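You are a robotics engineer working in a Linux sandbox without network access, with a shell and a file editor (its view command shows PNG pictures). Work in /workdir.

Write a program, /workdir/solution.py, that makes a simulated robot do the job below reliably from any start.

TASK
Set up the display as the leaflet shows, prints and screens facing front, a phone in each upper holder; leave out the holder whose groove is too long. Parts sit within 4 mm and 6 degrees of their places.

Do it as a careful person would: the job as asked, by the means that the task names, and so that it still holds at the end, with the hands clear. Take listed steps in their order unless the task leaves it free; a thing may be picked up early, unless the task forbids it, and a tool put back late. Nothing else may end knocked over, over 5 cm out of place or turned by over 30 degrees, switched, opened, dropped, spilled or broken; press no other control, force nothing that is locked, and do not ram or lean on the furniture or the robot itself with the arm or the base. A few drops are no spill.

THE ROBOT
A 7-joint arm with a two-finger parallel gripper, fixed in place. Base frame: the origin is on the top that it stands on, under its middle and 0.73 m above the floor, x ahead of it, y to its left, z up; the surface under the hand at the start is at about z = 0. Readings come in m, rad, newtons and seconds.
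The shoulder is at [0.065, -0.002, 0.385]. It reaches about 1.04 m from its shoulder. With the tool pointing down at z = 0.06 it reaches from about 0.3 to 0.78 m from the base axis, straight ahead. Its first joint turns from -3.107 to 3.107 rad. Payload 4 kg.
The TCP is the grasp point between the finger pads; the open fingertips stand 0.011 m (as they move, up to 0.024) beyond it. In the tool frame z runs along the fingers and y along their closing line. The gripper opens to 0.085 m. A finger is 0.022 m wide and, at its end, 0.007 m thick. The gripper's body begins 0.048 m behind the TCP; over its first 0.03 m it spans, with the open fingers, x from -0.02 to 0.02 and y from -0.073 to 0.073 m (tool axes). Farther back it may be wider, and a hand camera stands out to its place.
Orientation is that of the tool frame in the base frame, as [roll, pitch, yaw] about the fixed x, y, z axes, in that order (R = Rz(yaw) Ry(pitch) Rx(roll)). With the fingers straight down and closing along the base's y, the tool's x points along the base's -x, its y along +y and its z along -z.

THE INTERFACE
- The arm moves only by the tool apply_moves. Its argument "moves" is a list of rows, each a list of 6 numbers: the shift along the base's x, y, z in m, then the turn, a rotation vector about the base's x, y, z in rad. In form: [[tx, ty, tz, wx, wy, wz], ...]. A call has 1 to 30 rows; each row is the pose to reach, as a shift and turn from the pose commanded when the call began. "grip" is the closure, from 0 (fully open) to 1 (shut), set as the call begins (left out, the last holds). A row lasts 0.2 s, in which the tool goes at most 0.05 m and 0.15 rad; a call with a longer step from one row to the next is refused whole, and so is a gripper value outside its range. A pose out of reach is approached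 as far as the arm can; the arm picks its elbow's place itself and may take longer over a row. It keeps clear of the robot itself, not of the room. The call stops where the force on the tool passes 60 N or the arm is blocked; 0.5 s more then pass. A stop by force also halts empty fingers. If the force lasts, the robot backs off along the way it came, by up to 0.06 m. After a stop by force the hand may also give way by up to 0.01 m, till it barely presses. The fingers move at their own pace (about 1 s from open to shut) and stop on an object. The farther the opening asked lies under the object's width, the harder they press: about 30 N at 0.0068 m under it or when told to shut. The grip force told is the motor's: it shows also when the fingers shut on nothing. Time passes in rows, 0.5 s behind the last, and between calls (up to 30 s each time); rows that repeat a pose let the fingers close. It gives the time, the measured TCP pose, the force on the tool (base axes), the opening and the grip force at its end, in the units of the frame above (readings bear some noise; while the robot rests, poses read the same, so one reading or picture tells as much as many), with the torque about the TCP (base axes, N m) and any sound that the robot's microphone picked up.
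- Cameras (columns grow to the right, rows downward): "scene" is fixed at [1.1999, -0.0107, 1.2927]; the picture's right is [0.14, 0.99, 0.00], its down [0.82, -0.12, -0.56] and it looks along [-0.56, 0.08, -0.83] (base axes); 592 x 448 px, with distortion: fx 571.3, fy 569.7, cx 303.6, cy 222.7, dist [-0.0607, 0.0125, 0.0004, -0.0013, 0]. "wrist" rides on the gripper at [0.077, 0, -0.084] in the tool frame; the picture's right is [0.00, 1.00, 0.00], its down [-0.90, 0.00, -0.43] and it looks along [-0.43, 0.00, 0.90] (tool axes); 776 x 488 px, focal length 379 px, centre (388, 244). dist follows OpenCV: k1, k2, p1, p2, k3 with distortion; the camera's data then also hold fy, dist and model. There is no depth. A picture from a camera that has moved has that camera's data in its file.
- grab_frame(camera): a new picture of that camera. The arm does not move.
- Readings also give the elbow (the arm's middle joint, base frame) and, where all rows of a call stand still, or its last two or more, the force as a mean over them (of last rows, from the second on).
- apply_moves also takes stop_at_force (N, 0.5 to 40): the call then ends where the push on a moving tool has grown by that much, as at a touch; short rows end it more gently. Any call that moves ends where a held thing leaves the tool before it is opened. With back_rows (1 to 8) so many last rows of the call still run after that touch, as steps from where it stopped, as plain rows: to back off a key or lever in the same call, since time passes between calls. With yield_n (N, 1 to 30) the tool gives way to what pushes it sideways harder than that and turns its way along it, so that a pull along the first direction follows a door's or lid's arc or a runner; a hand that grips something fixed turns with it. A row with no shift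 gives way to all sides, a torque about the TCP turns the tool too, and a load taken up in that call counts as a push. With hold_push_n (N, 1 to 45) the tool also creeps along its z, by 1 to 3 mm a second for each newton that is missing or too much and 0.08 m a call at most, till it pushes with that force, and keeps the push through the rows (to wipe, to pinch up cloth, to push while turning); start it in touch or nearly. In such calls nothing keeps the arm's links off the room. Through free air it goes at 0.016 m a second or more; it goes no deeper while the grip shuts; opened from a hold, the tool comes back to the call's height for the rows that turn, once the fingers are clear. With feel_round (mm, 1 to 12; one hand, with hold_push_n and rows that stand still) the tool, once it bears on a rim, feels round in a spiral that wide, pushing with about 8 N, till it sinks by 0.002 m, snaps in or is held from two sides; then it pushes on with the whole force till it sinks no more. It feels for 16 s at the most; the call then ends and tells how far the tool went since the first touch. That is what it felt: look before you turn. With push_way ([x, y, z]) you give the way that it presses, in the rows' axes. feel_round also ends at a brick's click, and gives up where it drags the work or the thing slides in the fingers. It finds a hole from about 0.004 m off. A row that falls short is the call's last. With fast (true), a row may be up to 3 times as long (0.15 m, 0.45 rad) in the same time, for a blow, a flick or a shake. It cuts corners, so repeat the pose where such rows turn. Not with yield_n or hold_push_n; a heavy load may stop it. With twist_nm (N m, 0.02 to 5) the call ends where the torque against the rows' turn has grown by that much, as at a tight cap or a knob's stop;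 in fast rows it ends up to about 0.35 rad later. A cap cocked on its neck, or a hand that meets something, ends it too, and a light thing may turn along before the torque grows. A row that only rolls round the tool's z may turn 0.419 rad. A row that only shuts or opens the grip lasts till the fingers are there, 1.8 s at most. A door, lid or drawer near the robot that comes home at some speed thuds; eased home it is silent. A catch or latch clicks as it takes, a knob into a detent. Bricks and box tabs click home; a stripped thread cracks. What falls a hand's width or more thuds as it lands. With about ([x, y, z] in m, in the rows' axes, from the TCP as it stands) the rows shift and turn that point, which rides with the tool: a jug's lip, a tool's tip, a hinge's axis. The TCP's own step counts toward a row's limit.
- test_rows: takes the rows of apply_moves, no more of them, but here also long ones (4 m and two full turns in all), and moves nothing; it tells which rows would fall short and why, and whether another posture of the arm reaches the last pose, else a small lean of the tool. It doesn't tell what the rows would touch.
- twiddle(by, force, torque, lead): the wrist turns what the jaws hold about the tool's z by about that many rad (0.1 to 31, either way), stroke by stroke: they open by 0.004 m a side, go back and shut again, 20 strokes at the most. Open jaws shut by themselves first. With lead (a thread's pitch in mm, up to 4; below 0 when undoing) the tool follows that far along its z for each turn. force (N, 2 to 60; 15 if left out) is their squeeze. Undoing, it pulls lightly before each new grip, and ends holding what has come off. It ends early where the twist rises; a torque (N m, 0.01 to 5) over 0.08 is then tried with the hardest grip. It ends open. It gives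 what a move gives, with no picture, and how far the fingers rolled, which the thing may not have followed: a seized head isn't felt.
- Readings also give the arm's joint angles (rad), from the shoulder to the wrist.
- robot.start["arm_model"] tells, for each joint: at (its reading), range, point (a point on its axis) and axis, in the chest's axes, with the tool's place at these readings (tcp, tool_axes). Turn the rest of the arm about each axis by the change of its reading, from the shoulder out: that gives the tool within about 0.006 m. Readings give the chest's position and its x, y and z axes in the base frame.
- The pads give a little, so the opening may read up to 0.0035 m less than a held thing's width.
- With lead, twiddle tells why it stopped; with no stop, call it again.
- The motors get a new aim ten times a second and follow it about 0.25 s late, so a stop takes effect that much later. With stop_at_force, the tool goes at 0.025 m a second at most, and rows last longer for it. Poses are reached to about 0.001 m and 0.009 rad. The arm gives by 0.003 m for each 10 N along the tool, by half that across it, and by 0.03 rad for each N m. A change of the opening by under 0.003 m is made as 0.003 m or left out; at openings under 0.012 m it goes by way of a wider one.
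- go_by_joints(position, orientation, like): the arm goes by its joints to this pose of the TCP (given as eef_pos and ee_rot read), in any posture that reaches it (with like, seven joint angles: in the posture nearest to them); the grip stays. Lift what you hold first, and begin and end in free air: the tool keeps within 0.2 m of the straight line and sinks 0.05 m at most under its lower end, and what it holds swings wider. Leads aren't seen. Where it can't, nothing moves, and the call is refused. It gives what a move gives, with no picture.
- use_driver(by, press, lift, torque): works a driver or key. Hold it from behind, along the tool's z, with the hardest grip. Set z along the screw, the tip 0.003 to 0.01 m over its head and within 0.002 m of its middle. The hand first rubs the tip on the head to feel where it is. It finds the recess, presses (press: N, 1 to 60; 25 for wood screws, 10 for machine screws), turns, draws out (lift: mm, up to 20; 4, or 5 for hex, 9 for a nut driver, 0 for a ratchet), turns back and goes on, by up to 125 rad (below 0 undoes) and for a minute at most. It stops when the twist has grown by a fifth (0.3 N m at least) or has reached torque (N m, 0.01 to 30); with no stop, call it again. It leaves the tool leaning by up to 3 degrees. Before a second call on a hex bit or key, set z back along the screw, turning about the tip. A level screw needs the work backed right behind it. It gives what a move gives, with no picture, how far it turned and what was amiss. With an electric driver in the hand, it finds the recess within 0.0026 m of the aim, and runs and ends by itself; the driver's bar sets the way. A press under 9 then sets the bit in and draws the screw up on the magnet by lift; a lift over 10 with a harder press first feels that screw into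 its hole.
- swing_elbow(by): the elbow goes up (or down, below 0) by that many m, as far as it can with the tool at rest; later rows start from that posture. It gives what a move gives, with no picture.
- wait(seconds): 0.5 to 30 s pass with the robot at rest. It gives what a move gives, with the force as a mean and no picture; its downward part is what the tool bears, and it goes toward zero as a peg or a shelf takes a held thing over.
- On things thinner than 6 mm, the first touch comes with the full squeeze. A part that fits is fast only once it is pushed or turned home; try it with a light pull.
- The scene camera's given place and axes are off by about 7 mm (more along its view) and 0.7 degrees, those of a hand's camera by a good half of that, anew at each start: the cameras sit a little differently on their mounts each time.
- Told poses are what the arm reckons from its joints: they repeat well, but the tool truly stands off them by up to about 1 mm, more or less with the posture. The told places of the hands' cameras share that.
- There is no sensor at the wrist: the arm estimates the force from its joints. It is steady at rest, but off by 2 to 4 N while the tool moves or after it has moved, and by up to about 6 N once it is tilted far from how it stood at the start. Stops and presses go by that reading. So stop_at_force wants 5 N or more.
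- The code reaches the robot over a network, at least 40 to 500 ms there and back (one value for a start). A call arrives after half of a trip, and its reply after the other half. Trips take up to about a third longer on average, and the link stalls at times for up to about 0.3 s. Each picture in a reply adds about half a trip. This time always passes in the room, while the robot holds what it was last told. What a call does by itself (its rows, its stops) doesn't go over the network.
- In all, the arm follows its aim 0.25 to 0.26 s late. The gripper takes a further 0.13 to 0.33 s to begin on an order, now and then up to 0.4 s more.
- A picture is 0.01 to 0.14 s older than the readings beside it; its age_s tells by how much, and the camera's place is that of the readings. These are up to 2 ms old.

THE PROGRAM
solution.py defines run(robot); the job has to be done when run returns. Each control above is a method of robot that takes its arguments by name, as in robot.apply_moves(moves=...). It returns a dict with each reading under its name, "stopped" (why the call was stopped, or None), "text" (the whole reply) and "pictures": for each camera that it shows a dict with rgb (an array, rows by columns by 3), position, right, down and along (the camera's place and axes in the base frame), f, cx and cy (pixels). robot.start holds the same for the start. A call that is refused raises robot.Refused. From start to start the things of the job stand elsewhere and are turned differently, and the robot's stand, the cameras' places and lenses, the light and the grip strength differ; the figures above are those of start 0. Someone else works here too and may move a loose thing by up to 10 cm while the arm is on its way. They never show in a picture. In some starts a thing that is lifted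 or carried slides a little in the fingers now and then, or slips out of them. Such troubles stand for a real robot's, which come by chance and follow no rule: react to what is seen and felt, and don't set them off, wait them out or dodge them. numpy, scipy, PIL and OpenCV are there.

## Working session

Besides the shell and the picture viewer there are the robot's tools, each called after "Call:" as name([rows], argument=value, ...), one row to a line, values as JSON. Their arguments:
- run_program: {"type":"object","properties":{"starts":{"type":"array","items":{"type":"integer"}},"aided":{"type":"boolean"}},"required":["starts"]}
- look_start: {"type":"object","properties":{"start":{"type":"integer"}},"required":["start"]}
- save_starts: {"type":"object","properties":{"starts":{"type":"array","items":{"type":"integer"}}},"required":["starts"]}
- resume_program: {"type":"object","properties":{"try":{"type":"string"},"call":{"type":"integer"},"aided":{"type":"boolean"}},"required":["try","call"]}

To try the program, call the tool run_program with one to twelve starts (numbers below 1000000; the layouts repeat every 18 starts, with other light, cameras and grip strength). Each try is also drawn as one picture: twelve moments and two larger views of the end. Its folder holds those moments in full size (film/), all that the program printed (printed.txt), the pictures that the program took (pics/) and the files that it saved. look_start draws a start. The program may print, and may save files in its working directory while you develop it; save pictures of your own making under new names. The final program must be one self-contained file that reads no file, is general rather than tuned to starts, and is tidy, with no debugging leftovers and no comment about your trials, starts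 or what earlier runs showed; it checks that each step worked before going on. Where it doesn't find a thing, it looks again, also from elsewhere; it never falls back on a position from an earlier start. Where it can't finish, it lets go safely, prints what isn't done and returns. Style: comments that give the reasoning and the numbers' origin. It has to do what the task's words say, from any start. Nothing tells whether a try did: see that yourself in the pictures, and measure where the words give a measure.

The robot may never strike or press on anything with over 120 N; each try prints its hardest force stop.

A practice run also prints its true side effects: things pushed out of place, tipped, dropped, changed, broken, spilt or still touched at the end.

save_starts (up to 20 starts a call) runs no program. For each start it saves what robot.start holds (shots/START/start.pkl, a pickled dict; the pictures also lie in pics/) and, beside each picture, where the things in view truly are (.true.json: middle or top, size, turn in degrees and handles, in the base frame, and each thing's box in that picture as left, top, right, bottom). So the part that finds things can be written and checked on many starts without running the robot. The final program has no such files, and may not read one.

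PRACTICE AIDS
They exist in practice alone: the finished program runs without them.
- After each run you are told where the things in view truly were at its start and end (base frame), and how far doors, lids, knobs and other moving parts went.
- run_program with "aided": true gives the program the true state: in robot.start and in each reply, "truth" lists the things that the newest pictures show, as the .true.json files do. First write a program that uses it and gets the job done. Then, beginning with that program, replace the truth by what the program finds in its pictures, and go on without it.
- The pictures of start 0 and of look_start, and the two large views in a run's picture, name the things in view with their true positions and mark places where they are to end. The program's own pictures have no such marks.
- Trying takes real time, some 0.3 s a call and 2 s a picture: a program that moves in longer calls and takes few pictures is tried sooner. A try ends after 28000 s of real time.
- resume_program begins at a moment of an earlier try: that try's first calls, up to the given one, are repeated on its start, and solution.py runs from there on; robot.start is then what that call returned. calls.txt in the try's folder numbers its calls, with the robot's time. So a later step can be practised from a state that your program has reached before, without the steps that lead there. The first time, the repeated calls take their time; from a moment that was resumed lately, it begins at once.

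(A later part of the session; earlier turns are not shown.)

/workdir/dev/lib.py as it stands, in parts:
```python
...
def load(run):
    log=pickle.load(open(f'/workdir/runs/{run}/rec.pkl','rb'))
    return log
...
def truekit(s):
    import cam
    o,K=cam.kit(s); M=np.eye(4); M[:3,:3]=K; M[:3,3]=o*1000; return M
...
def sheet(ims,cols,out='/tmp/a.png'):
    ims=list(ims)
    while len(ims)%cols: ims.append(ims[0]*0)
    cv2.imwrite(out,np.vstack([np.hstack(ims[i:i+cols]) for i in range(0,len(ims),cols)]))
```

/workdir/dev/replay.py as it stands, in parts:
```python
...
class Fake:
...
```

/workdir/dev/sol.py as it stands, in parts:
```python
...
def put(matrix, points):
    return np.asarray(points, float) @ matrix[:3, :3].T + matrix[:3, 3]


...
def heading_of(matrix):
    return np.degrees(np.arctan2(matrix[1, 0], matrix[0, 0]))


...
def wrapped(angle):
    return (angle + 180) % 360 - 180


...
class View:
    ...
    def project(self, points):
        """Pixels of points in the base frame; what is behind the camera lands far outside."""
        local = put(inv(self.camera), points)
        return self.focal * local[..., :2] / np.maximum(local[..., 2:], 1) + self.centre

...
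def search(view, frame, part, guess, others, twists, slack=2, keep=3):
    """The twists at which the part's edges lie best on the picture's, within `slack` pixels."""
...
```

View /workdir/pics/l1.png

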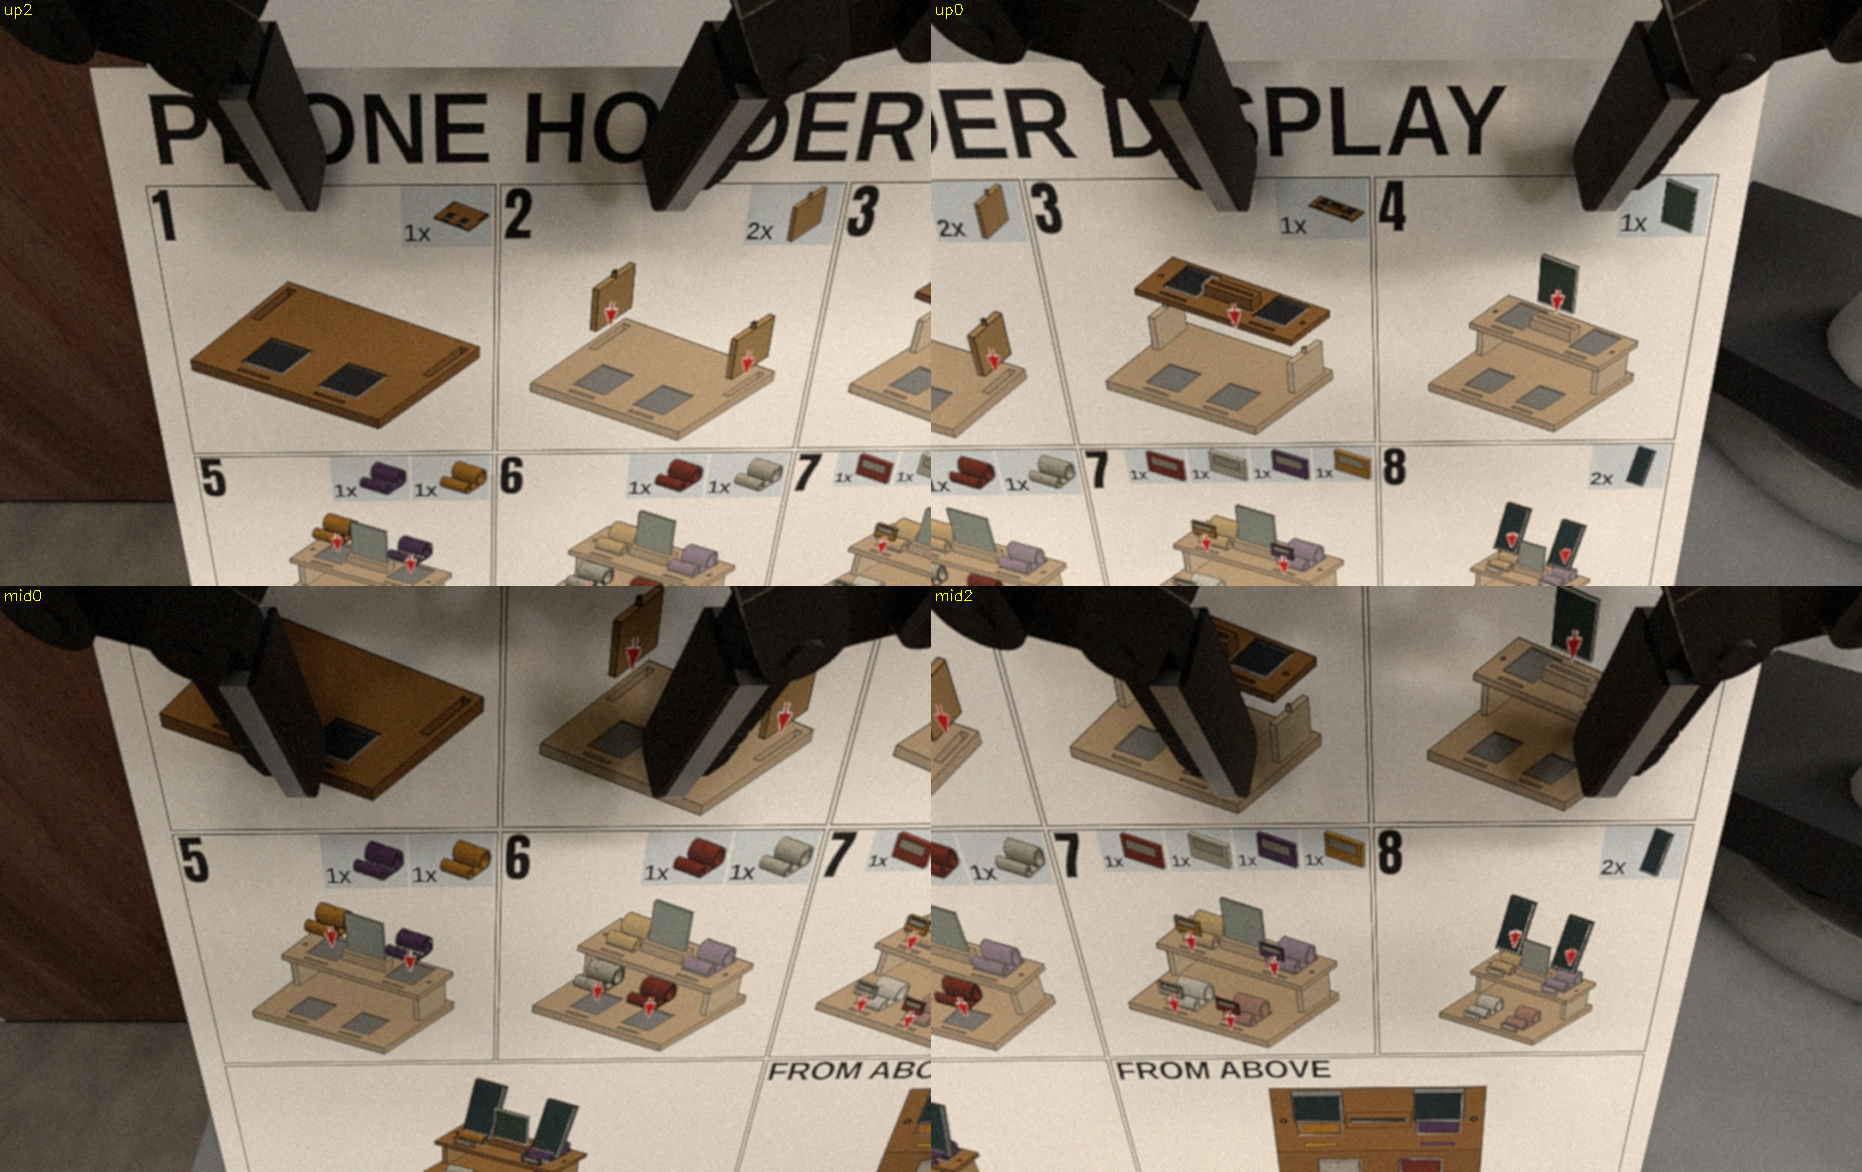

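```bash
cd /workdir/runs; for r in 015_start0 016_start4 016_start9 016_start15 016_start17; do echo == $r; grep -E "rests (yellow|purple) holder" $r/notes.txt; awk '/grasp phone/{p=1} p' $r/notes.txt | cut -c1-140 | grep -v "LOW ELBOW" | head -34; done; grep -c " down " 015_start0/notes.txt 016*/notes.txt;  grep -c " rests " 015_start0/notes.txt 016*/notes.txt
```

```text
== 015_start0
113 rests yellow holder [-0.25 0.44 -0.37 1.86 -1.60 0.32]
132 rests purple holder [-0.32 -0.41 1.00 0.26 0.07 0.63]
242 grasp phone 0.48 [-0.00 0.09 129.6] -90.00 12.00
244 fit phone [-0.87 1.05 -0.09 0.18 -0.11 -0.49] 0.75 153
248 gripped 70.90 [-0.90 2.90 1.90] [-0.18 -0.17 0.31 -0.21 -0.03 -0.03]
252 held phone [-0.96 0.15 -0.14 0.08 0.53 -0.04] 0.57 203
254 held phone [-0.22 0.12 0.22 0.13 0.34 0.13] 0.59 406
254 fit shelf [0.13 0.19 -0.17 0.03 -0.02 -0.03] 0.79 687
256 down [0.00 0.00 0.00] [-0.34 -1.02 4.33] [-0.38 -0.13 0.09] [-0.70 1.50 -2.60] True
260 fit phone [-1.21 -0.64 -0.96 -0.96 0.82 0.75] 0.66 162
260 rests phone [-1.55 -3.09 2.76 -1.34 0.69 0.84]
260 grasp phone 1.08 [-0.00 0.14 129.6] -90.00 18.00
263 fit phone [-0.89 0.92 -0.14 0.17 0.03 -0.05] 0.70 166
267 gripped 70.90 [-2.20 0.70 3.00] [0.38 -0.13 0.12 -0.05 -0.11 -0.18]
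271 held phone [-1.43 0.09 0.08 -0.09 0.25 -0.12] 0.63 210
273 held phone [0.05 0.02 -0.14 0.07 -2.68 -0.15] 0.52 408
273 fit shelf [-0.50 -0.11 0.19 -0.00 -0.04 0.06] 0.72 701
275 down [0.00 0.00 0.00] [0.70 0.38 13.4] [-0.06 -0.28 0.15] [-0.90 1.30 1.20] True
277 down [-0.20 0.00 0.00] [-0.53 -0.77 14.2] [-0.17 0.29 -0.22] [-1.60 1.60 0.70] True
279 down [-0.20 0.20 0.00] [-0.35 -0.34 13.6] [-0.17 -0.22 0.17] [0.10 1.10 -2.50] True
281 down [-0.20 0.40 0.00] [-0.44 1.01 13.4] [0.40 0.19 -0.13] [-0.10 1.00 -1.50] True
283 down [0.20 0.00 0.00] [0.88 0.63 12.9] [-0.17 -0.20 -0.24] [-1.90 0.40 -0.80] True
285 down [0.20 -0.20 0.00] [0.11 -0.18 13.3] [-0.06 -0.09 0.32] [0.30 1.90 0.10] True
287 down [-0.40 0.40 0.00] [-0.41 -0.36 13.3] [0.06 0.09 -0.16] [-0.70 1.50 -0.40] True
289 down [-0.40 0.40 0.00] [-0.48 0.42 13.1] [0.06 0.09 -0.16] [-1.90 1.00 -1.40] True
291 down [0.60 -0.60 0.00] [0.11 -0.10 13.5] [0.12 -0.09 0.32] [0.60 2.60 -1.20] True
293 down [0.80 -0.60 0.00] [1.68 -0.10 13.2] [0.06 -0.03 -0.19] [-0.90 2.10 1.90] True
295 down [0.60 -0.80 0.00] [0.16 -0.96 13.5] [-0.05 0.04 0.30] [-2.20 1.60 1.10] True
297 down [0.80 -0.60 0.00] [0.43 -0.33 13.3] [-0.05 0.09 -0.16] [0.10 -0.10 0.20] True
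299 down [-1.20 0.00 0.00] [-1.37 -0.59 13.5] [-0.05 0.20 -0.13] [-1.70 1.00 0.00] True
301 down [0.20 1.00 0.00] [-0.04 2.13 12.3] [0.00 0.02 0.35] [-1.30 2.00 -2.20] True
== 016_start4
135 rests yellow holder [-1.85 -0.05 0.05 0.45 -0.05 0.08]
156 rests purple holder [0.17 -0.18 0.64 -0.03 0.20 0.66]
270 grasp phone 2.52 [-0.00 0.18 129.6] -90.00 24.00
272 fit phone [-0.25 1.19 0.01 -0.02 -0.12 0.15] 0.96 190
276 gripped 70.80 [3.60 -1.80 1.20] [-0.02 0.58 -0.51 0.06 0.20 0.24]
280 held phone [0.36 0.11 0.18 -0.05 -0.05 0.03] 0.93 212
282 held phone [0.09 0.00 -0.03 -0.01 -0.01 0.02] 0.92 212
282 fit shelf [0.44 -0.02 0.03 0.03 -0.00 -0.11] 0.89 487
285 down [0.00 0.00 0.00] [0.06 -0.74 0.06] [-0.32 0.05 0.04] [0.20 -0.90 1.30] False
289 fit phone [-0.11 0.43 0.16 -0.03 -0.05 0.45] 0.82 188
289 rests phone [-0.04 0.16 -0.04 -0.35 0.01 0.49]
289 grasp phone 5.88 [-0.00 0.29 129.7] -90.00 42.00
292 fit phone [-0.01 1.63 0.04 0.05 -0.13 0.77] 0.91 190
296 gripped 70.80 [1.70 -0.10 1.90] [0.51 -0.19 0.27 -0.26 -0.06 -0.19]
300 held phone [0.43 0.16 -0.01 -0.03 0.11 0.00] 0.64 171
302 held phone [0.07 0.01 -0.03 0.01 0.03 -0.01] 0.66 171
302 fit shelf [0.14 -0.17 0.06 0.01 -0.01 -0.04] 0.99 62
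305 down [0.00 0.00 0.00] [0.06 -0.45 15.4] [-0.17 -0.07 -0.07] [-0.60 -1.40 1.40] False
308 down [0.00 0.40 0.00] [-0.67 0.64 13.5] [0.05 0.17 0.51] [0.20 -1.50 3.50] False
311 down [0.20 0.40 0.00] [0.53 0.46 -1.20] [0.05 -0.08 -0.22] [0.60 -0.60 1.00] False
315 fit phone [-1.77 5.49 0.55 1.50 0.79 1.27] 0.86 208
315 rests phone [-0.31 4.37 -0.46 1.55 0.71 1.06]
315 grasp phone 5.88 [-0.00 0.29 129.7] -90.00 42.00
317 fit phone [0.02 0.30 0.05 0.05 0.14 0.56] 0.82 208
321 gripped 71.20 [1.40 -0.60 0.40] [-0.13 -0.39 0.00 0.26 0.16 -0.12]
326 fit phone [-0.90 1.37 -3.40 -0.06 0.52 0.34] 0.74 209
326 rests phone [-0.15 1.45 -3.26 0.14 0.43 0.41]
326 grasp phone 5.88 [-0.00 0.29 129.7] -90.00 42.00
328 fit phone [-0.06 -0.25 0.01 -0.08 0.10 0.11] 0.79 209
332 gripped 71.20 [0.60 -1.30 1.10] [0.03 -0.26 -0.22 -0.24 -0.14 -0.02]
337 fit phone [-0.22 -3.44 -3.06 -1.08 0.38 1.80] 0.80 214
337 rests phone [0.23 -2.70 -2.62 -1.16 0.29 1.72]
337 grasp phone 5.88 [-0.00 0.29 129.7] -90.00 42.00
339 fit phone [-0.18 -0.06 0.03 0.07 0.03 -0.25] 0.90 209
343 gripped 71.20 [0.60 -0.90 3.50] [0.15 -0.08 -0.22 0.12 0.03 0.25]
348 fit phone [-0.77 1.24 -1.40 -0.54 0.61 -0.26] 0.77 219
== 016_start9
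134 rests yellow holder [-0.80 -0.11 -0.10 0.02 -0.00 0.32]
170 rests purple holder [0.34 0.19 0.33 0.16 0.19 0.14]
284 grasp phone 1.08 [-0.00 0.14 129.6] -90.00 18.00
286 fit phone [-0.25 0.22 0.03 0.06 -0.00 -0.38] 0.74 168
290 gripped 70.70 [-0.50 -0.50 0.00] [0.25 -0.19 -0.17 0.12 0.19 0.09]
294 held phone [0.00 0.23 0.30 -0.02 -0.12 -0.00] 0.82 212
296 held phone [-0.07 0.02 0.11 0.01 -0.05 -0.02] 0.80 212
296 fit shelf [0.69 0.17 -0.26 0.09 -0.02 -0.09] 0.82 667
299 down [0.00 0.00 0.00] [-1.04 -0.12 0.52] [-0.17 0.19 -0.11] [0.40 -0.20 0.30] False
303 fit phone [0.02 0.31 -0.10 0.25 0.01 0.58] 0.81 167
303 rests phone [-0.76 -0.08 0.34 0.08 0.20 0.47]
303 grasp phone 5.50 [-0.00 0.26 129.6] -90.00 36.00
306 fit phone [-0.15 3.28 0.01 1.34 -0.12 0.58] 0.90 190
310 gripped 71.30 [-0.10 0.00 0.70] [-0.02 -0.26 -0.58 0.02 0.04 -0.03]
314 held phone [0.16 0.09 0.12 -0.12 0.06 0.05] 0.69 146
316 held phone [-0.02 -0.06 0.02 -0.05 0.05 0.02] 0.71 146
316 fit shelf [-0.22 -0.46 0.27 0.02 -0.01 0.04] 0.90 281
319 down [0.00 0.00 0.00] [-0.14 -0.45 -1.03] [-0.22 0.18 -0.16] [-0.50 -0.40 0.30] False
323 fit phone [-0.00 0.72 -0.20 0.01 -0.03 -0.52] 0.64 227
323 rests phone [0.05 0.91 -1.32 -0.21 0.15 -0.67]
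== 016_start15
133 rests yellow holder [0.88 0.16 -0.75 -0.00 0.09 0.56]
154 rests purple holder [1.13 0.32 0.50 0.35 0.01 0.09]
268 grasp phone 4.41 [-0.00 0.26 129.6] -90.00 36.00
270 fit phone [0.12 1.10 -0.17 0.19 -0.07 1.28] 0.85 188
274 gripped 71.10 [0.80 -0.10 -0.20] [0.22 0.01 -0.07 -0.34 -0.02 0.09]
278 held phone [-0.10 -0.28 -0.01 0.03 -0.05 -0.01] 0.74 147
280 held phone [0.04 -0.03 -0.01 0.07 0.01 -0.04] 0.68 147
280 fit shelf [-0.35 -0.16 0.20 0.04 -0.04 -0.18] 0.93 270
283 down [0.00 0.00 0.00] [0.37 0.47 1.49] [0.06 -0.09 0.12] [0.70 -0.80 -1.30] False
287 fit phone [0.07 -0.12 -0.46 0.21 0.14 -0.39] 0.74 208
287 rests phone [0.51 -0.54 1.10 0.27 0.05 -0.27]
287 grasp phone 4.60 [-0.00 0.26 129.6] -90.00 36.00
290 fit phone [0.27 0.64 -0.15 -1.14 0.07 -0.19] 0.87 190
294 gripped 70.70 [1.90 -0.60 -0.20] [0.46 -0.63 0.23 0.24 -0.03 0.35]
298 held phone [-0.09 0.09 -0.10 0.03 -0.04 -0.04] 0.83 147
300 held phone [-0.00 0.05 -0.03 0.10 -0.09 -0.06] 0.82 147
300 fit shelf [0.88 -0.20 0.20 0.02 0.02 0.02] 0.96 265
303 down [0.00 0.00 0.00] [0.27 -0.21 -0.72] [-0.22 -0.06 -0.16] [0.20 -0.50 -0.70] False
307 fit phone [-0.11 0.49 -0.97 -3.91 -0.48 -0.35] 0.77 230
307 rests phone [-0.48 5.77 -1.91 -4.13 -0.53 -0.51]
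307 grasp phone 6.68 [-0.00 0.29 129.7] -90.00 42.00
309 fit phone [0.42 -0.19 0.10 -0.09 -0.05 0.10] 0.74 230
313 gripped 70.70 [2.00 -1.30 0.60] [0.48 -0.10 -0.22 0.04 -0.27 0.28]
317 held phone [-0.04 0.10 0.54 -0.06 -2.45 0.03] 0.70 213
319 held phone [0.00 -0.01 -0.03 -0.01 -0.02 0.01] 0.67 213
319 fit shelf [0.12 -0.33 0.13 0.02 0.00 0.23] 0.85 126
322 down [0.00 0.00 0.00] [-0.04 0.47 10.2] [-0.07 0.13 -0.12] [1.00 -1.70 -1.30] False
324 down [0.00 -0.40 0.00] [-0.08 -0.80 -4.76] [-0.02 -0.03 0.31] [0.50 -0.80 -1.20] False
328 fit phone [0.47 0.50 0.22 -0.10 -0.07 0.05] 0.57 209
328 rests phone [0.27 1.52 -4.52 -0.12 -0.09 0.36]
328 grasp phone 5.00 [-0.00 0.26 129.6] -90.00 36.00
330 fit phone [-0.11 0.03 0.12 -0.14 -0.03 -0.27] 0.55 209
330 TROUBLE phone it is not where it was
== 016_start17
133 rests yellow holder [-0.94 0.22 0.37 0.45 0.26 -0.03]
154 rests purple holder [0.31 -0.07 -0.06 -0.02 0.12 0.27]
268 grasp phone 1.52 [-0.00 0.14 129.6] -90.00 18.00
270 fit phone [-0.63 0.70 -0.09 0.22 -0.01 -0.21] 0.83 169
274 gripped 70.90 [1.40 -2.00 1.70] [0.50 0.27 -0.20 -0.19 0.12 0.06]
278 held phone [-0.30 0.29 0.07 0.13 -0.04 -0.11] 0.89 212
280 held phone [-0.14 0.12 0.11 0.09 -0.03 -0.07] 0.99 212
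280 fit shelf [0.81 0.15 -0.32 0.11 -0.09 -0.01] 0.85 666
283 down [0.00 0.00 0.00] [-0.99 0.34 -0.10] [-0.01 0.09 0.04] [1.10 0.20 0.90] False
287 fit phone [0.79 0.28 -0.25 0.09 -0.21 0.24] 0.96 168
287 rests phone [-0.35 0.53 -0.23 0.08 -0.12 0.28]
287 grasp phone 5.88 [-0.00 0.29 129.7] -90.00 42.00
290 fit phone [-0.47 1.06 -0.06 0.12 -0.06 -0.04] 0.91 190
294 gripped 70.90 [0.90 -1.50 1.40] [0.20 -0.09 -0.88 -0.06 -0.04 0.04]
298 held phone [0.06 0.27 0.16 -0.05 -0.04 0.02] 0.83 146
300 held phone [-0.05 0.04 0.02 0.02 -0.03 -0.01] 0.86 146
300 fit shelf [-0.51 -0.23 0.09 0.00 -0.00 -0.11] 0.93 106
303 down [0.00 0.00 0.00] [0.55 -0.36 -0.06] [-0.00 0.00 0.06] [-1.20 0.70 0.00] False
307 fit phone [-0.01 0.43 0.24 -0.56 -0.19 -0.15] 0.89 230
307 rests phone [0.30 0.82 0.06 -0.56 -0.19 -0.09]
015_start0/notes.txt:29
016_start10/notes.txt:41
016_start15/notes.txt:16
016_start17/notes.txt:14
016_start3/notes.txt:5
016_start4/notes.txt:16
016_start9/notes.txt:14
015_start0/notes.txt:13
016_start10/notes.txt:3
016_start15/notes.txt:15
016_start17/notes.txt:15
016_start3/notes.txt:8
016_start4/notes.txt:17
016_start9/notes.txt:15
```

```bash
cd /workdir/dev; cat > trace.py <<'E'
"""trace.py run start regex from to: kit-relative truth whenever it changes"""
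from lib import *
import re
log=load(sys.argv[1]); K=truekit(int(sys.argv[2])); last=None
for i,(n,k,r) in enumerate(log):
    if not int(sys.argv[4])<=i<=int(sys.argv[5]): continue
    s=' | '.join(f"{t['name'][:9]} {put(inv(K),np.array(t['centre'])*1e3).round().astype(int).tolist()} y{wrapped(t['yaw']-heading_of(K)):.0f} t{t['tilt']}" for t in r.get('truth') or [] if re.search(sys.argv[3],t['name']))
    if s!=last and 'eef_pos' in r: print(i,'STOP' if r['stopped'] else '',put(inv(K),np.array(r['eef_pos'])*1e3).round().astype(int).tolist(),round(r['width']*1e3),s); last=s
E
python3 trace.py 016_start4 4 'purple phone h' 150 350; python3 trace.py 016_start15 15 'purple phone h|dummy' 296 330;  python3 trace.py 016_start9 9 'purple phone h' 160 330; grep -n "^20[0-9]\|^21[0-9]" ../runs/016_start4/notes.txt | cut -c1-150
```

```text
150  [104, 75, 138] 74 purple ph [85, 75, 130] y-90 t1
151 STOP [104, 75, 132] 74 purple ph [85, 76, 125] y-90 t0
210  [-84, 17, 136] 48 purple ph [86, 80, 125] y-91 t0
307 STOP [86, 111, 246] 71 purple ph [86, 79, 125] y-91 t0
308  [86, 110, 247] 71 purple ph [86, 78, 125] y-91 t0
310 STOP [86, 110, 232] 71 purple ph [86, 74, 125] y-91 t0
322  [86, 109, 233] 71 purple ph [86, 69, 125] y-92 t0
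331  [87, 109, 230] 71 purple ph [86, 69, 125] y-91 t0
332  [87, 109, 230] 71 purple ph [86, 69, 125] y-92 t0
333  [86, 109, 234] 71 purple ph [86, 68, 125] y-92 t1
334  [86, 109, 234] 76 purple ph [86, 68, 125] y-91 t0
342  [86, 107, 231] 71 purple ph [86, 69, 125] y-91 t0
344  [86, 110, 234] 71 purple ph [86, 73, 125] y-92 t0
296  [110, 97, 380] 71 dummy pho [-84, 90, 179] y-1 t20 | dummy pho [110, 78, 328] y0 t17 | purple ph [86, 75, 125] y-91 t0
297  [86, 109, 280] 71 dummy pho [-84, 90, 179] y-1 t20 | dummy pho [85, 88, 228] y0 t19 | purple ph [86, 75, 125] y-91 t0
299  [86, 108, 265] 71 dummy pho [-84, 90, 179] y-1 t20 | dummy pho [85, 88, 213] y0 t19 | purple ph [86, 75, 125] y-91 t0
301  [87, 108, 258] 71 dummy pho [-84, 90, 179] y-1 t20 | dummy pho [86, 88, 206] y0 t19 | purple ph [86, 75, 125] y-91 t0
302 STOP [87, 108, 232] 71 dummy pho [-84, 90, 179] y-1 t20 | dummy pho [87, 88, 180] y0 t19 | purple ph [86, 74, 125] y-90 t0
303  [87, 108, 232] 71 dummy pho [-84, 90, 179] y-1 t20 | dummy pho [87, 88, 180] y0 t19 | purple ph [87, 74, 125] y-90 t0
304  [87, 108, 232] 76 dummy pho [-84, 90, 179] y-1 t20 | dummy pho [87, 90, 179] y0 t21 | purple ph [87, 75, 125] y-90 t0
305  [87, 108, 232] 76 dummy pho [-84, 90, 179] y-1 t20 | dummy pho [86, 90, 179] y0 t21 | purple ph [87, 75, 125] y-90 t0
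312  [86, 116, 228] 71 dummy pho [-84, 90, 179] y-1 t20 | dummy pho [86, 90, 179] y0 t21 | purple ph [86, 75, 125] y-90 t0
314  [86, 116, 274] 71 dummy pho [-84, 90, 179] y-1 t20 | dummy pho [86, 90, 224] y0 t21 | purple ph [87, 75, 125] y-90 t0
315  [86, 117, 281] 71 dummy pho [-84, 90, 179] y-1 t20 | dummy pho [85, 91, 232] y0 t21 | purple ph [87, 75, 125] y-90 t0
316  [87, 107, 280] 71 dummy pho [-84, 90, 179] y-1 t20 | dummy pho [86, 85, 230] y1 t18 | purple ph [87, 75, 125] y-90 t0
318  [87, 108, 266] 71 dummy pho [-84, 90, 179] y-1 t20 | dummy pho [86, 84, 216] y1 t20 | purple ph [87, 75, 125] y-90 t0
320  [87, 108, 259] 71 dummy pho [-84, 90, 179] y-1 t20 | dummy pho [86, 83, 209] y1 t20 | purple ph [87, 75, 125] y-90 t0
321 STOP [87, 108, 244] 71 dummy pho [-84, 90, 179] y-1 t20 | dummy pho [87, 84, 194] y1 t20 | purple ph [87, 71, 125] y-90 t0
323  [87, 108, 260] 71 dummy pho [-84, 90, 179] y-1 t20 | dummy pho [87, 83, 210] y1 t20 | purple ph [87, 71, 125] y-90 t0
324  [87, 107, 229] 71 dummy pho [-84, 90, 179] y-1 t20 | dummy pho [86, 83, 180] y1 t20 | purple ph [87, 69, 125] y-89 t0
325  [87, 107, 229] 76 dummy pho [-84, 90, 179] y-1 t20 | dummy pho [86, 84, 179] y1 t21 | purple ph [87, 69, 125] y-89 t0
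160  [107, 75, 161] 74 purple ph [86, 75, 154] y-91 t0
162  [106, 74, 146] 74 purple ph [85, 75, 139] y-91 t0
164  [106, 75, 138] 74 purple ph [85, 75, 132] y-90 t0
165 STOP [106, 74, 132] 74 purple ph [85, 75, 125] y-90 t0
318 STOP [86, 109, 232] 71 purple ph [85, 72, 125] y-91 t0
106:202 gripped 48.00 [0.90 -0.30 3.00] [0.36 0.61 -0.04 -0.20 -0.01 0.14]
107:205 held yellow name tile [-0.37 0.11 -0.17 -0.01 0.09 0.00] 0.94 127
108:207 held yellow name tile [-0.09 0.04 0.01 -0.00 0.09 -0.01] 0.99 127
109:207 fit shelf [0.28 -0.81 0.29 0.01 0.02 0.04] 0.95 301
110:210 down [0.00 0.00 0.00] [-0.28 -0.59 -0.52] [-0.20 0.21 -0.03] [1.90 -0.90 2.30] False
111:214 fit yellow name tile [0.20 -0.15 0.06 -0.02 -0.01 0.04] 1.00 102
112:214 rests yellow name tile [-0.02 -0.69 -0.47 -0.22 0.20 0.01]
113:214 grasp purple name tile 1.87 [0.00 -2.90 36.7] -90.00 12.00
114:216 fit purple name tile [-0.95 0.76 -0.00 0.03 -0.02 0.41] 0.93 99
```

```bash
cd /workdir/dev; python3 - <<'E'
from lib import *
log=load('016_start4')
for i in (208,209,210,211): print(i,log[i][1].keys(),log[i][2]['text'].replace('\n',' | ')[:330])
E
python3 replay.py 016_start15 '^(290|300|307|309|317|319) (fit|held) phone' 3 1 320
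```

```text
208 dict_keys(['moves']) clock: 427.7 | eef_pos: [0.2746, -0.1593, 0.1479] | ee_rot: [-3.14, 0.0, 0.006] | force: [2.8, 0.2, 1.7] | wrist_torque: [-0.12, 0.55, 0.04] | width: 0.048 | grip_force: 29.8 | joint angles: [-0.85, 0.483, -0.264, 2.416, 0.436, 0.284, 0.197] | elbow: [0.1838, -0.149, 0.758] | joints allow a turn about the tool's z of: [5.061, -3
209 dict_keys(['moves', 'stop_at_force']) clock: 430.8 | eef_pos: [0.2749, -0.1595, 0.1358] | ee_rot: [3.138, -0.002, 0.003] | force: [1.6, -1.0, 1.8] | wrist_torque: [-0.01, 0.35, -0.11] | width: 0.048 | grip_force: 29.8 | joint angles: [-0.794, 0.518, -0.201, 2.428, 0.466, 0.225, 0.168] | elbow: [0.2008, -0.1519, 0.7513] | joints allow a turn about the tool's z of: [5
210 dict_keys(['moves']) clock: 432.0 | eef_pos: [0.275, -0.1594, 0.1358] | ee_rot: [3.138, -0.002, 0.003] | force: [1.9, -0.9, 2.3] | mean force: [1.86, -0.91, 1.76] | wrist_torque: [0.13, 0.39, -0.13] | width: 0.048 | grip_force: 29.9 | joint angles: [-0.796, 0.518, -0.202, 2.428, 0.466, 0.225, 0.168] | elbow: [0.2008, -0.1519, 0.7513] | joints allow 
211 dict_keys(['moves', 'grip']) clock: 433.6 | eef_pos: [0.2749, -0.1592, 0.136] | ee_rot: [-3.138, 0.005, 0.005] | force: [2.1, -1.4, 1.2] | mean force: [2.09, -1.24, 1.34] | wrist_torque: [0.21, 0.29, -0.11] | width: 0.0528 | grip_force: 0.1 | joint angles: [-0.806, 0.52, -0.215, 2.421, 0.461, 0.241, 0.175] | elbow: [0.1999, -0.154, 0.7509] | joints allow a 
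290 fit phone [0.27 0.64 -0.15 -1.14 0.07 -0.19] 0.87 190
300 held phone [-0.00 0.05 -0.03 0.10 -0.09 -0.06] 0.82 147
307 fit phone [-0.11 0.49 -0.97 -3.91 -0.48 -0.35] 0.77 230
309 fit phone [0.42 -0.19 0.10 -0.09 -0.05 0.10] 0.74 230
317 held phone [-0.04 0.10 0.54 -0.06 -2.45 0.03] 0.70 213
319 held phone [0.00 -0.01 -0.03 -0.01 -0.02 0.01] 0.67 213
END stop
cpu 27
```

View /tmp/a.png

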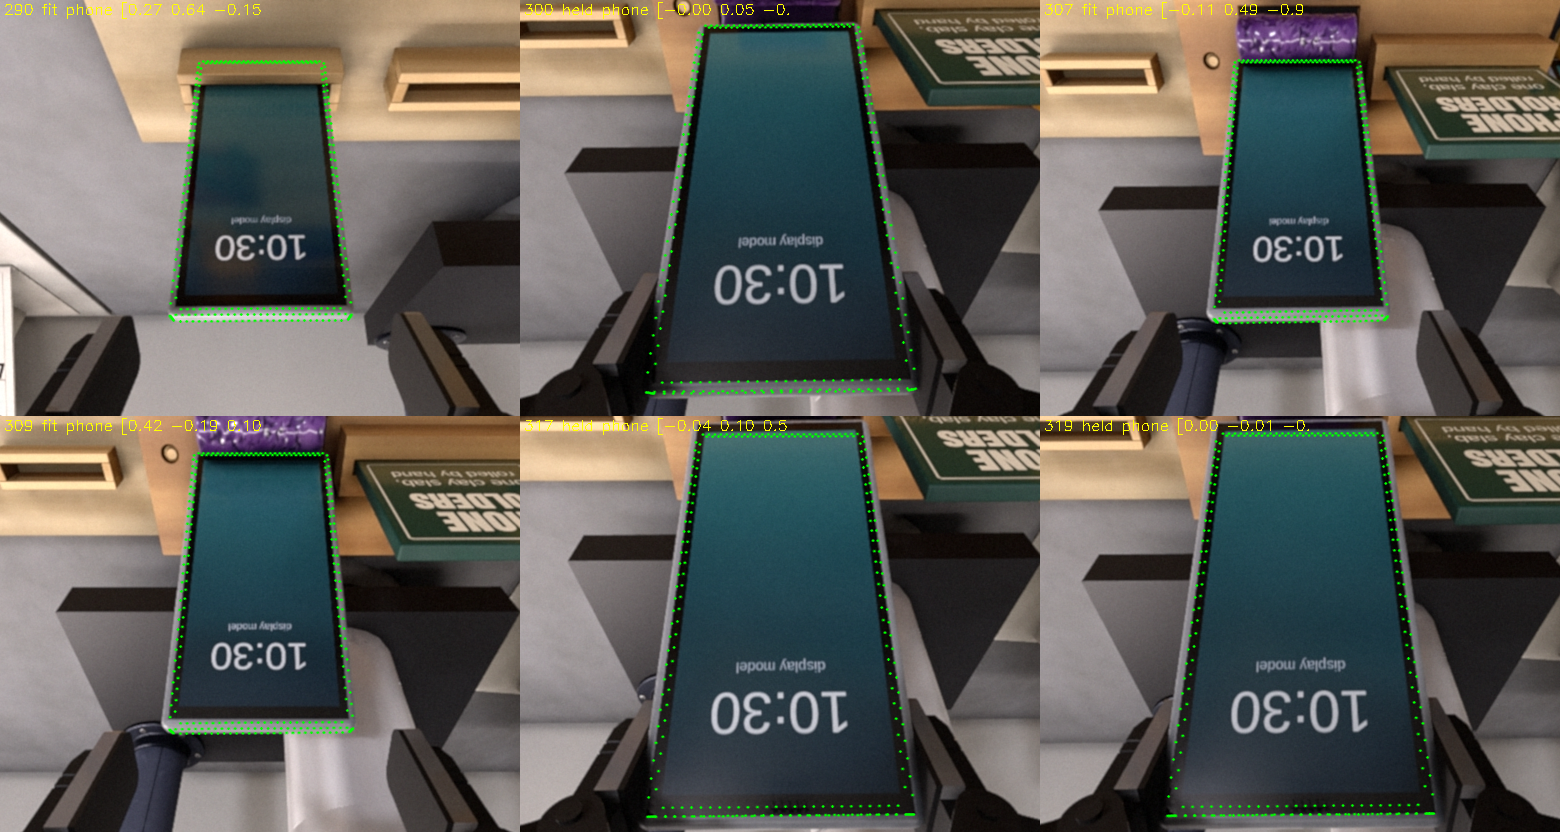

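```bash
cd /workdir/dev; cat > t17.py <<'E'
import replay, copy
from lib import *
got=[]
for run in ('016_start4','016_start9','016_start15','016_start17'):
    f=replay.Fake(load(run)); sol.CALLS[0]=lambda:f.i
    def show(t,items,views):
        if ' phone ' in t and items and ('fit' in t or 'held' in t):
            v=views[0]; v.strengths={}; v.glazes={}; v=copy.copy(v); v.rgb=None
            got.append((run,t,items[0][1],v))
    sol.SHOW[0]=show
    try: sol.run(f)
    except replay.End: pass
pickle.dump(got,open('phones.pkl','wb'))
E
time python3 t17.py; python3 - <<'E'
from lib import *
got=pickle.load(open('phones.pkl','rb')); ims=[]
for run,t,w,v in got:
    if 'held' in t and len(ims)<12 and not (run=='016_start15' and int(t.split()[0])>305):
        x,z=np.meshgrid(np.arange(-42,42.01,.33),np.arange(152,-6,-.33))
        px=v.project(put(w,np.dstack([x,0*x-5,z]))).astype(np.float32)
        im=cv2.remap(v.raw[:,:,::-1].copy(),px,None,cv2.INTER_CUBIC); ims.append(im)
        g=im.astype(float).sum(2)
        def peaks(p,c):
            d=np.gradient(cv2.GaussianBlur(p[None],(0,0),1.)[0]); return [f'{c[i]:.1f}{"+-"[int(d[i]<0)]}' for i in range(1,len(d)-1) if abs(d[i])>2.5 and abs(d[i])>=abs(d[i-1]) and abs(d[i])>abs(d[i+1])]
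        print(t[:14],'x',peaks(g[240:330].mean(0),x[0]),'z',[p for p in peaks(g[:,90:160].mean(1),z[:,0]) if not 15<float(p[:-1])<130])
sheet(ims,6)
E
```

```text
yellow holder: it slipped out of the fingers
done
done
phone: it is not where it was
GIVE UP phone plate lost
done
280 held phone x ['-35.1+', '-32.8-', '-29.8+', '29.3-', '32.6+', '34.9-'] z ['151.0+', '150.0+', '148.4+', '147.4-', '145.7+', '143.1-', '138.5+', '8.1+', '6.8-', '4.2-', '2.5+', '1.2-']
282 held phone x ['-40.4+', '-37.1-', '-34.7+', '-32.8-', '-29.8+', '29.3-', '32.6+', '34.9-'] z ['149.7-', '148.4+', '147.4-', '145.7+', '144.7-', '143.4-', '138.5+', '8.4+', '6.8-', '2.5+', '1.2-']
300 held phone x ['-35.1+', '-33.1-', '-29.8+', '29.6-', '32.9+', '34.2+', '35.5-'] z ['149.4-', '147.4+', '146.7-', '144.4-', '139.5+', '8.1+', '6.5-', '5.1+', '1.8+', '0.5-', '-0.8+', '-2.4+']
302 held phone x ['-35.1+', '-33.1-', '-29.8+', '29.6-', '32.9+', '34.2+', '35.2-', '39.8-'] z ['149.4-', '148.4-', '147.4+', '146.7-', '144.4-', '139.5+', '6.8-', '2.2+', '0.9-', '-4.1+']
294 held phone x ['-41.3+', '-39.4+', '-34.7+', '-32.4-', '-29.8+', '29.3-', '32.2+', '34.6-'] z ['150.0+', '149.0-', '146.4+', '143.1-', '138.5+', '6.5-', '3.2+', '0.2-']
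296 held phone x ['-41.0+', '-37.7-', '-34.7+', '-32.8-', '-29.8+', '29.3-', '32.2+', '34.6-'] z ['150.0+', '149.0-', '146.4+', '145.1-', '143.4-', '138.5+', '6.1-', '2.8+', '0.2-', '-3.4-']
314 held phone x ['-41.0-', '-35.4+', '-33.1-', '-30.1+', '29.9-', '32.9+', '35.5-', '38.2-'] z ['151.3+', '149.4-', '148.4-', '147.0+', '146.1-', '145.1+', '143.4-', '138.5+', '3.5-', '-1.1+', '-2.8-']
316 held phone x ['-40.4-', '-35.1+', '-33.1-', '-30.1+', '29.9-', '32.9+', '35.5-', '40.5-'] z ['150.7-', '147.0+', '146.1-', '143.4-', '138.5+', '3.5-', '-0.8+', '-2.8-', '-4.8+']
278 held phone x ['-37.1+', '-35.7-', '-34.4+', '-32.8-', '-30.1+', '29.6-', '32.6+', '35.2-'] z ['146.4-', '145.1+', '143.4-', '138.5+', '8.8+', '5.8-', '1.5+', '-0.1-', '-2.1+', '-3.4+']
280 held phone x ['-39.4-', '-38.0+', '-36.1-', '-34.7+', '-32.8-', '-30.1+', '29.3-', '32.2+', '34.9-'] z ['146.4-', '145.1+', '143.4-', '138.5+', '5.8-', '1.8+', '-0.1-', '-2.1+', '-4.1+']
298 held phone x ['-35.4+', '-32.8-', '-30.1+', '29.9-', '32.9+', '35.5-'] z ['147.4+', '146.4-', '143.4-', '138.5+', '6.5-', '2.5+', '0.5-', '-1.5+']
300 held phone x ['-35.4+', '-32.8-', '-30.1+', '29.9-', '32.9+', '35.5-', '40.2-'] z ['147.4+', '146.4-', '143.4-', '138.5+', '6.1-', '2.2+', '0.2-']
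real	1m58.895s
user	2m3.766s
sys	0m1.180s
```

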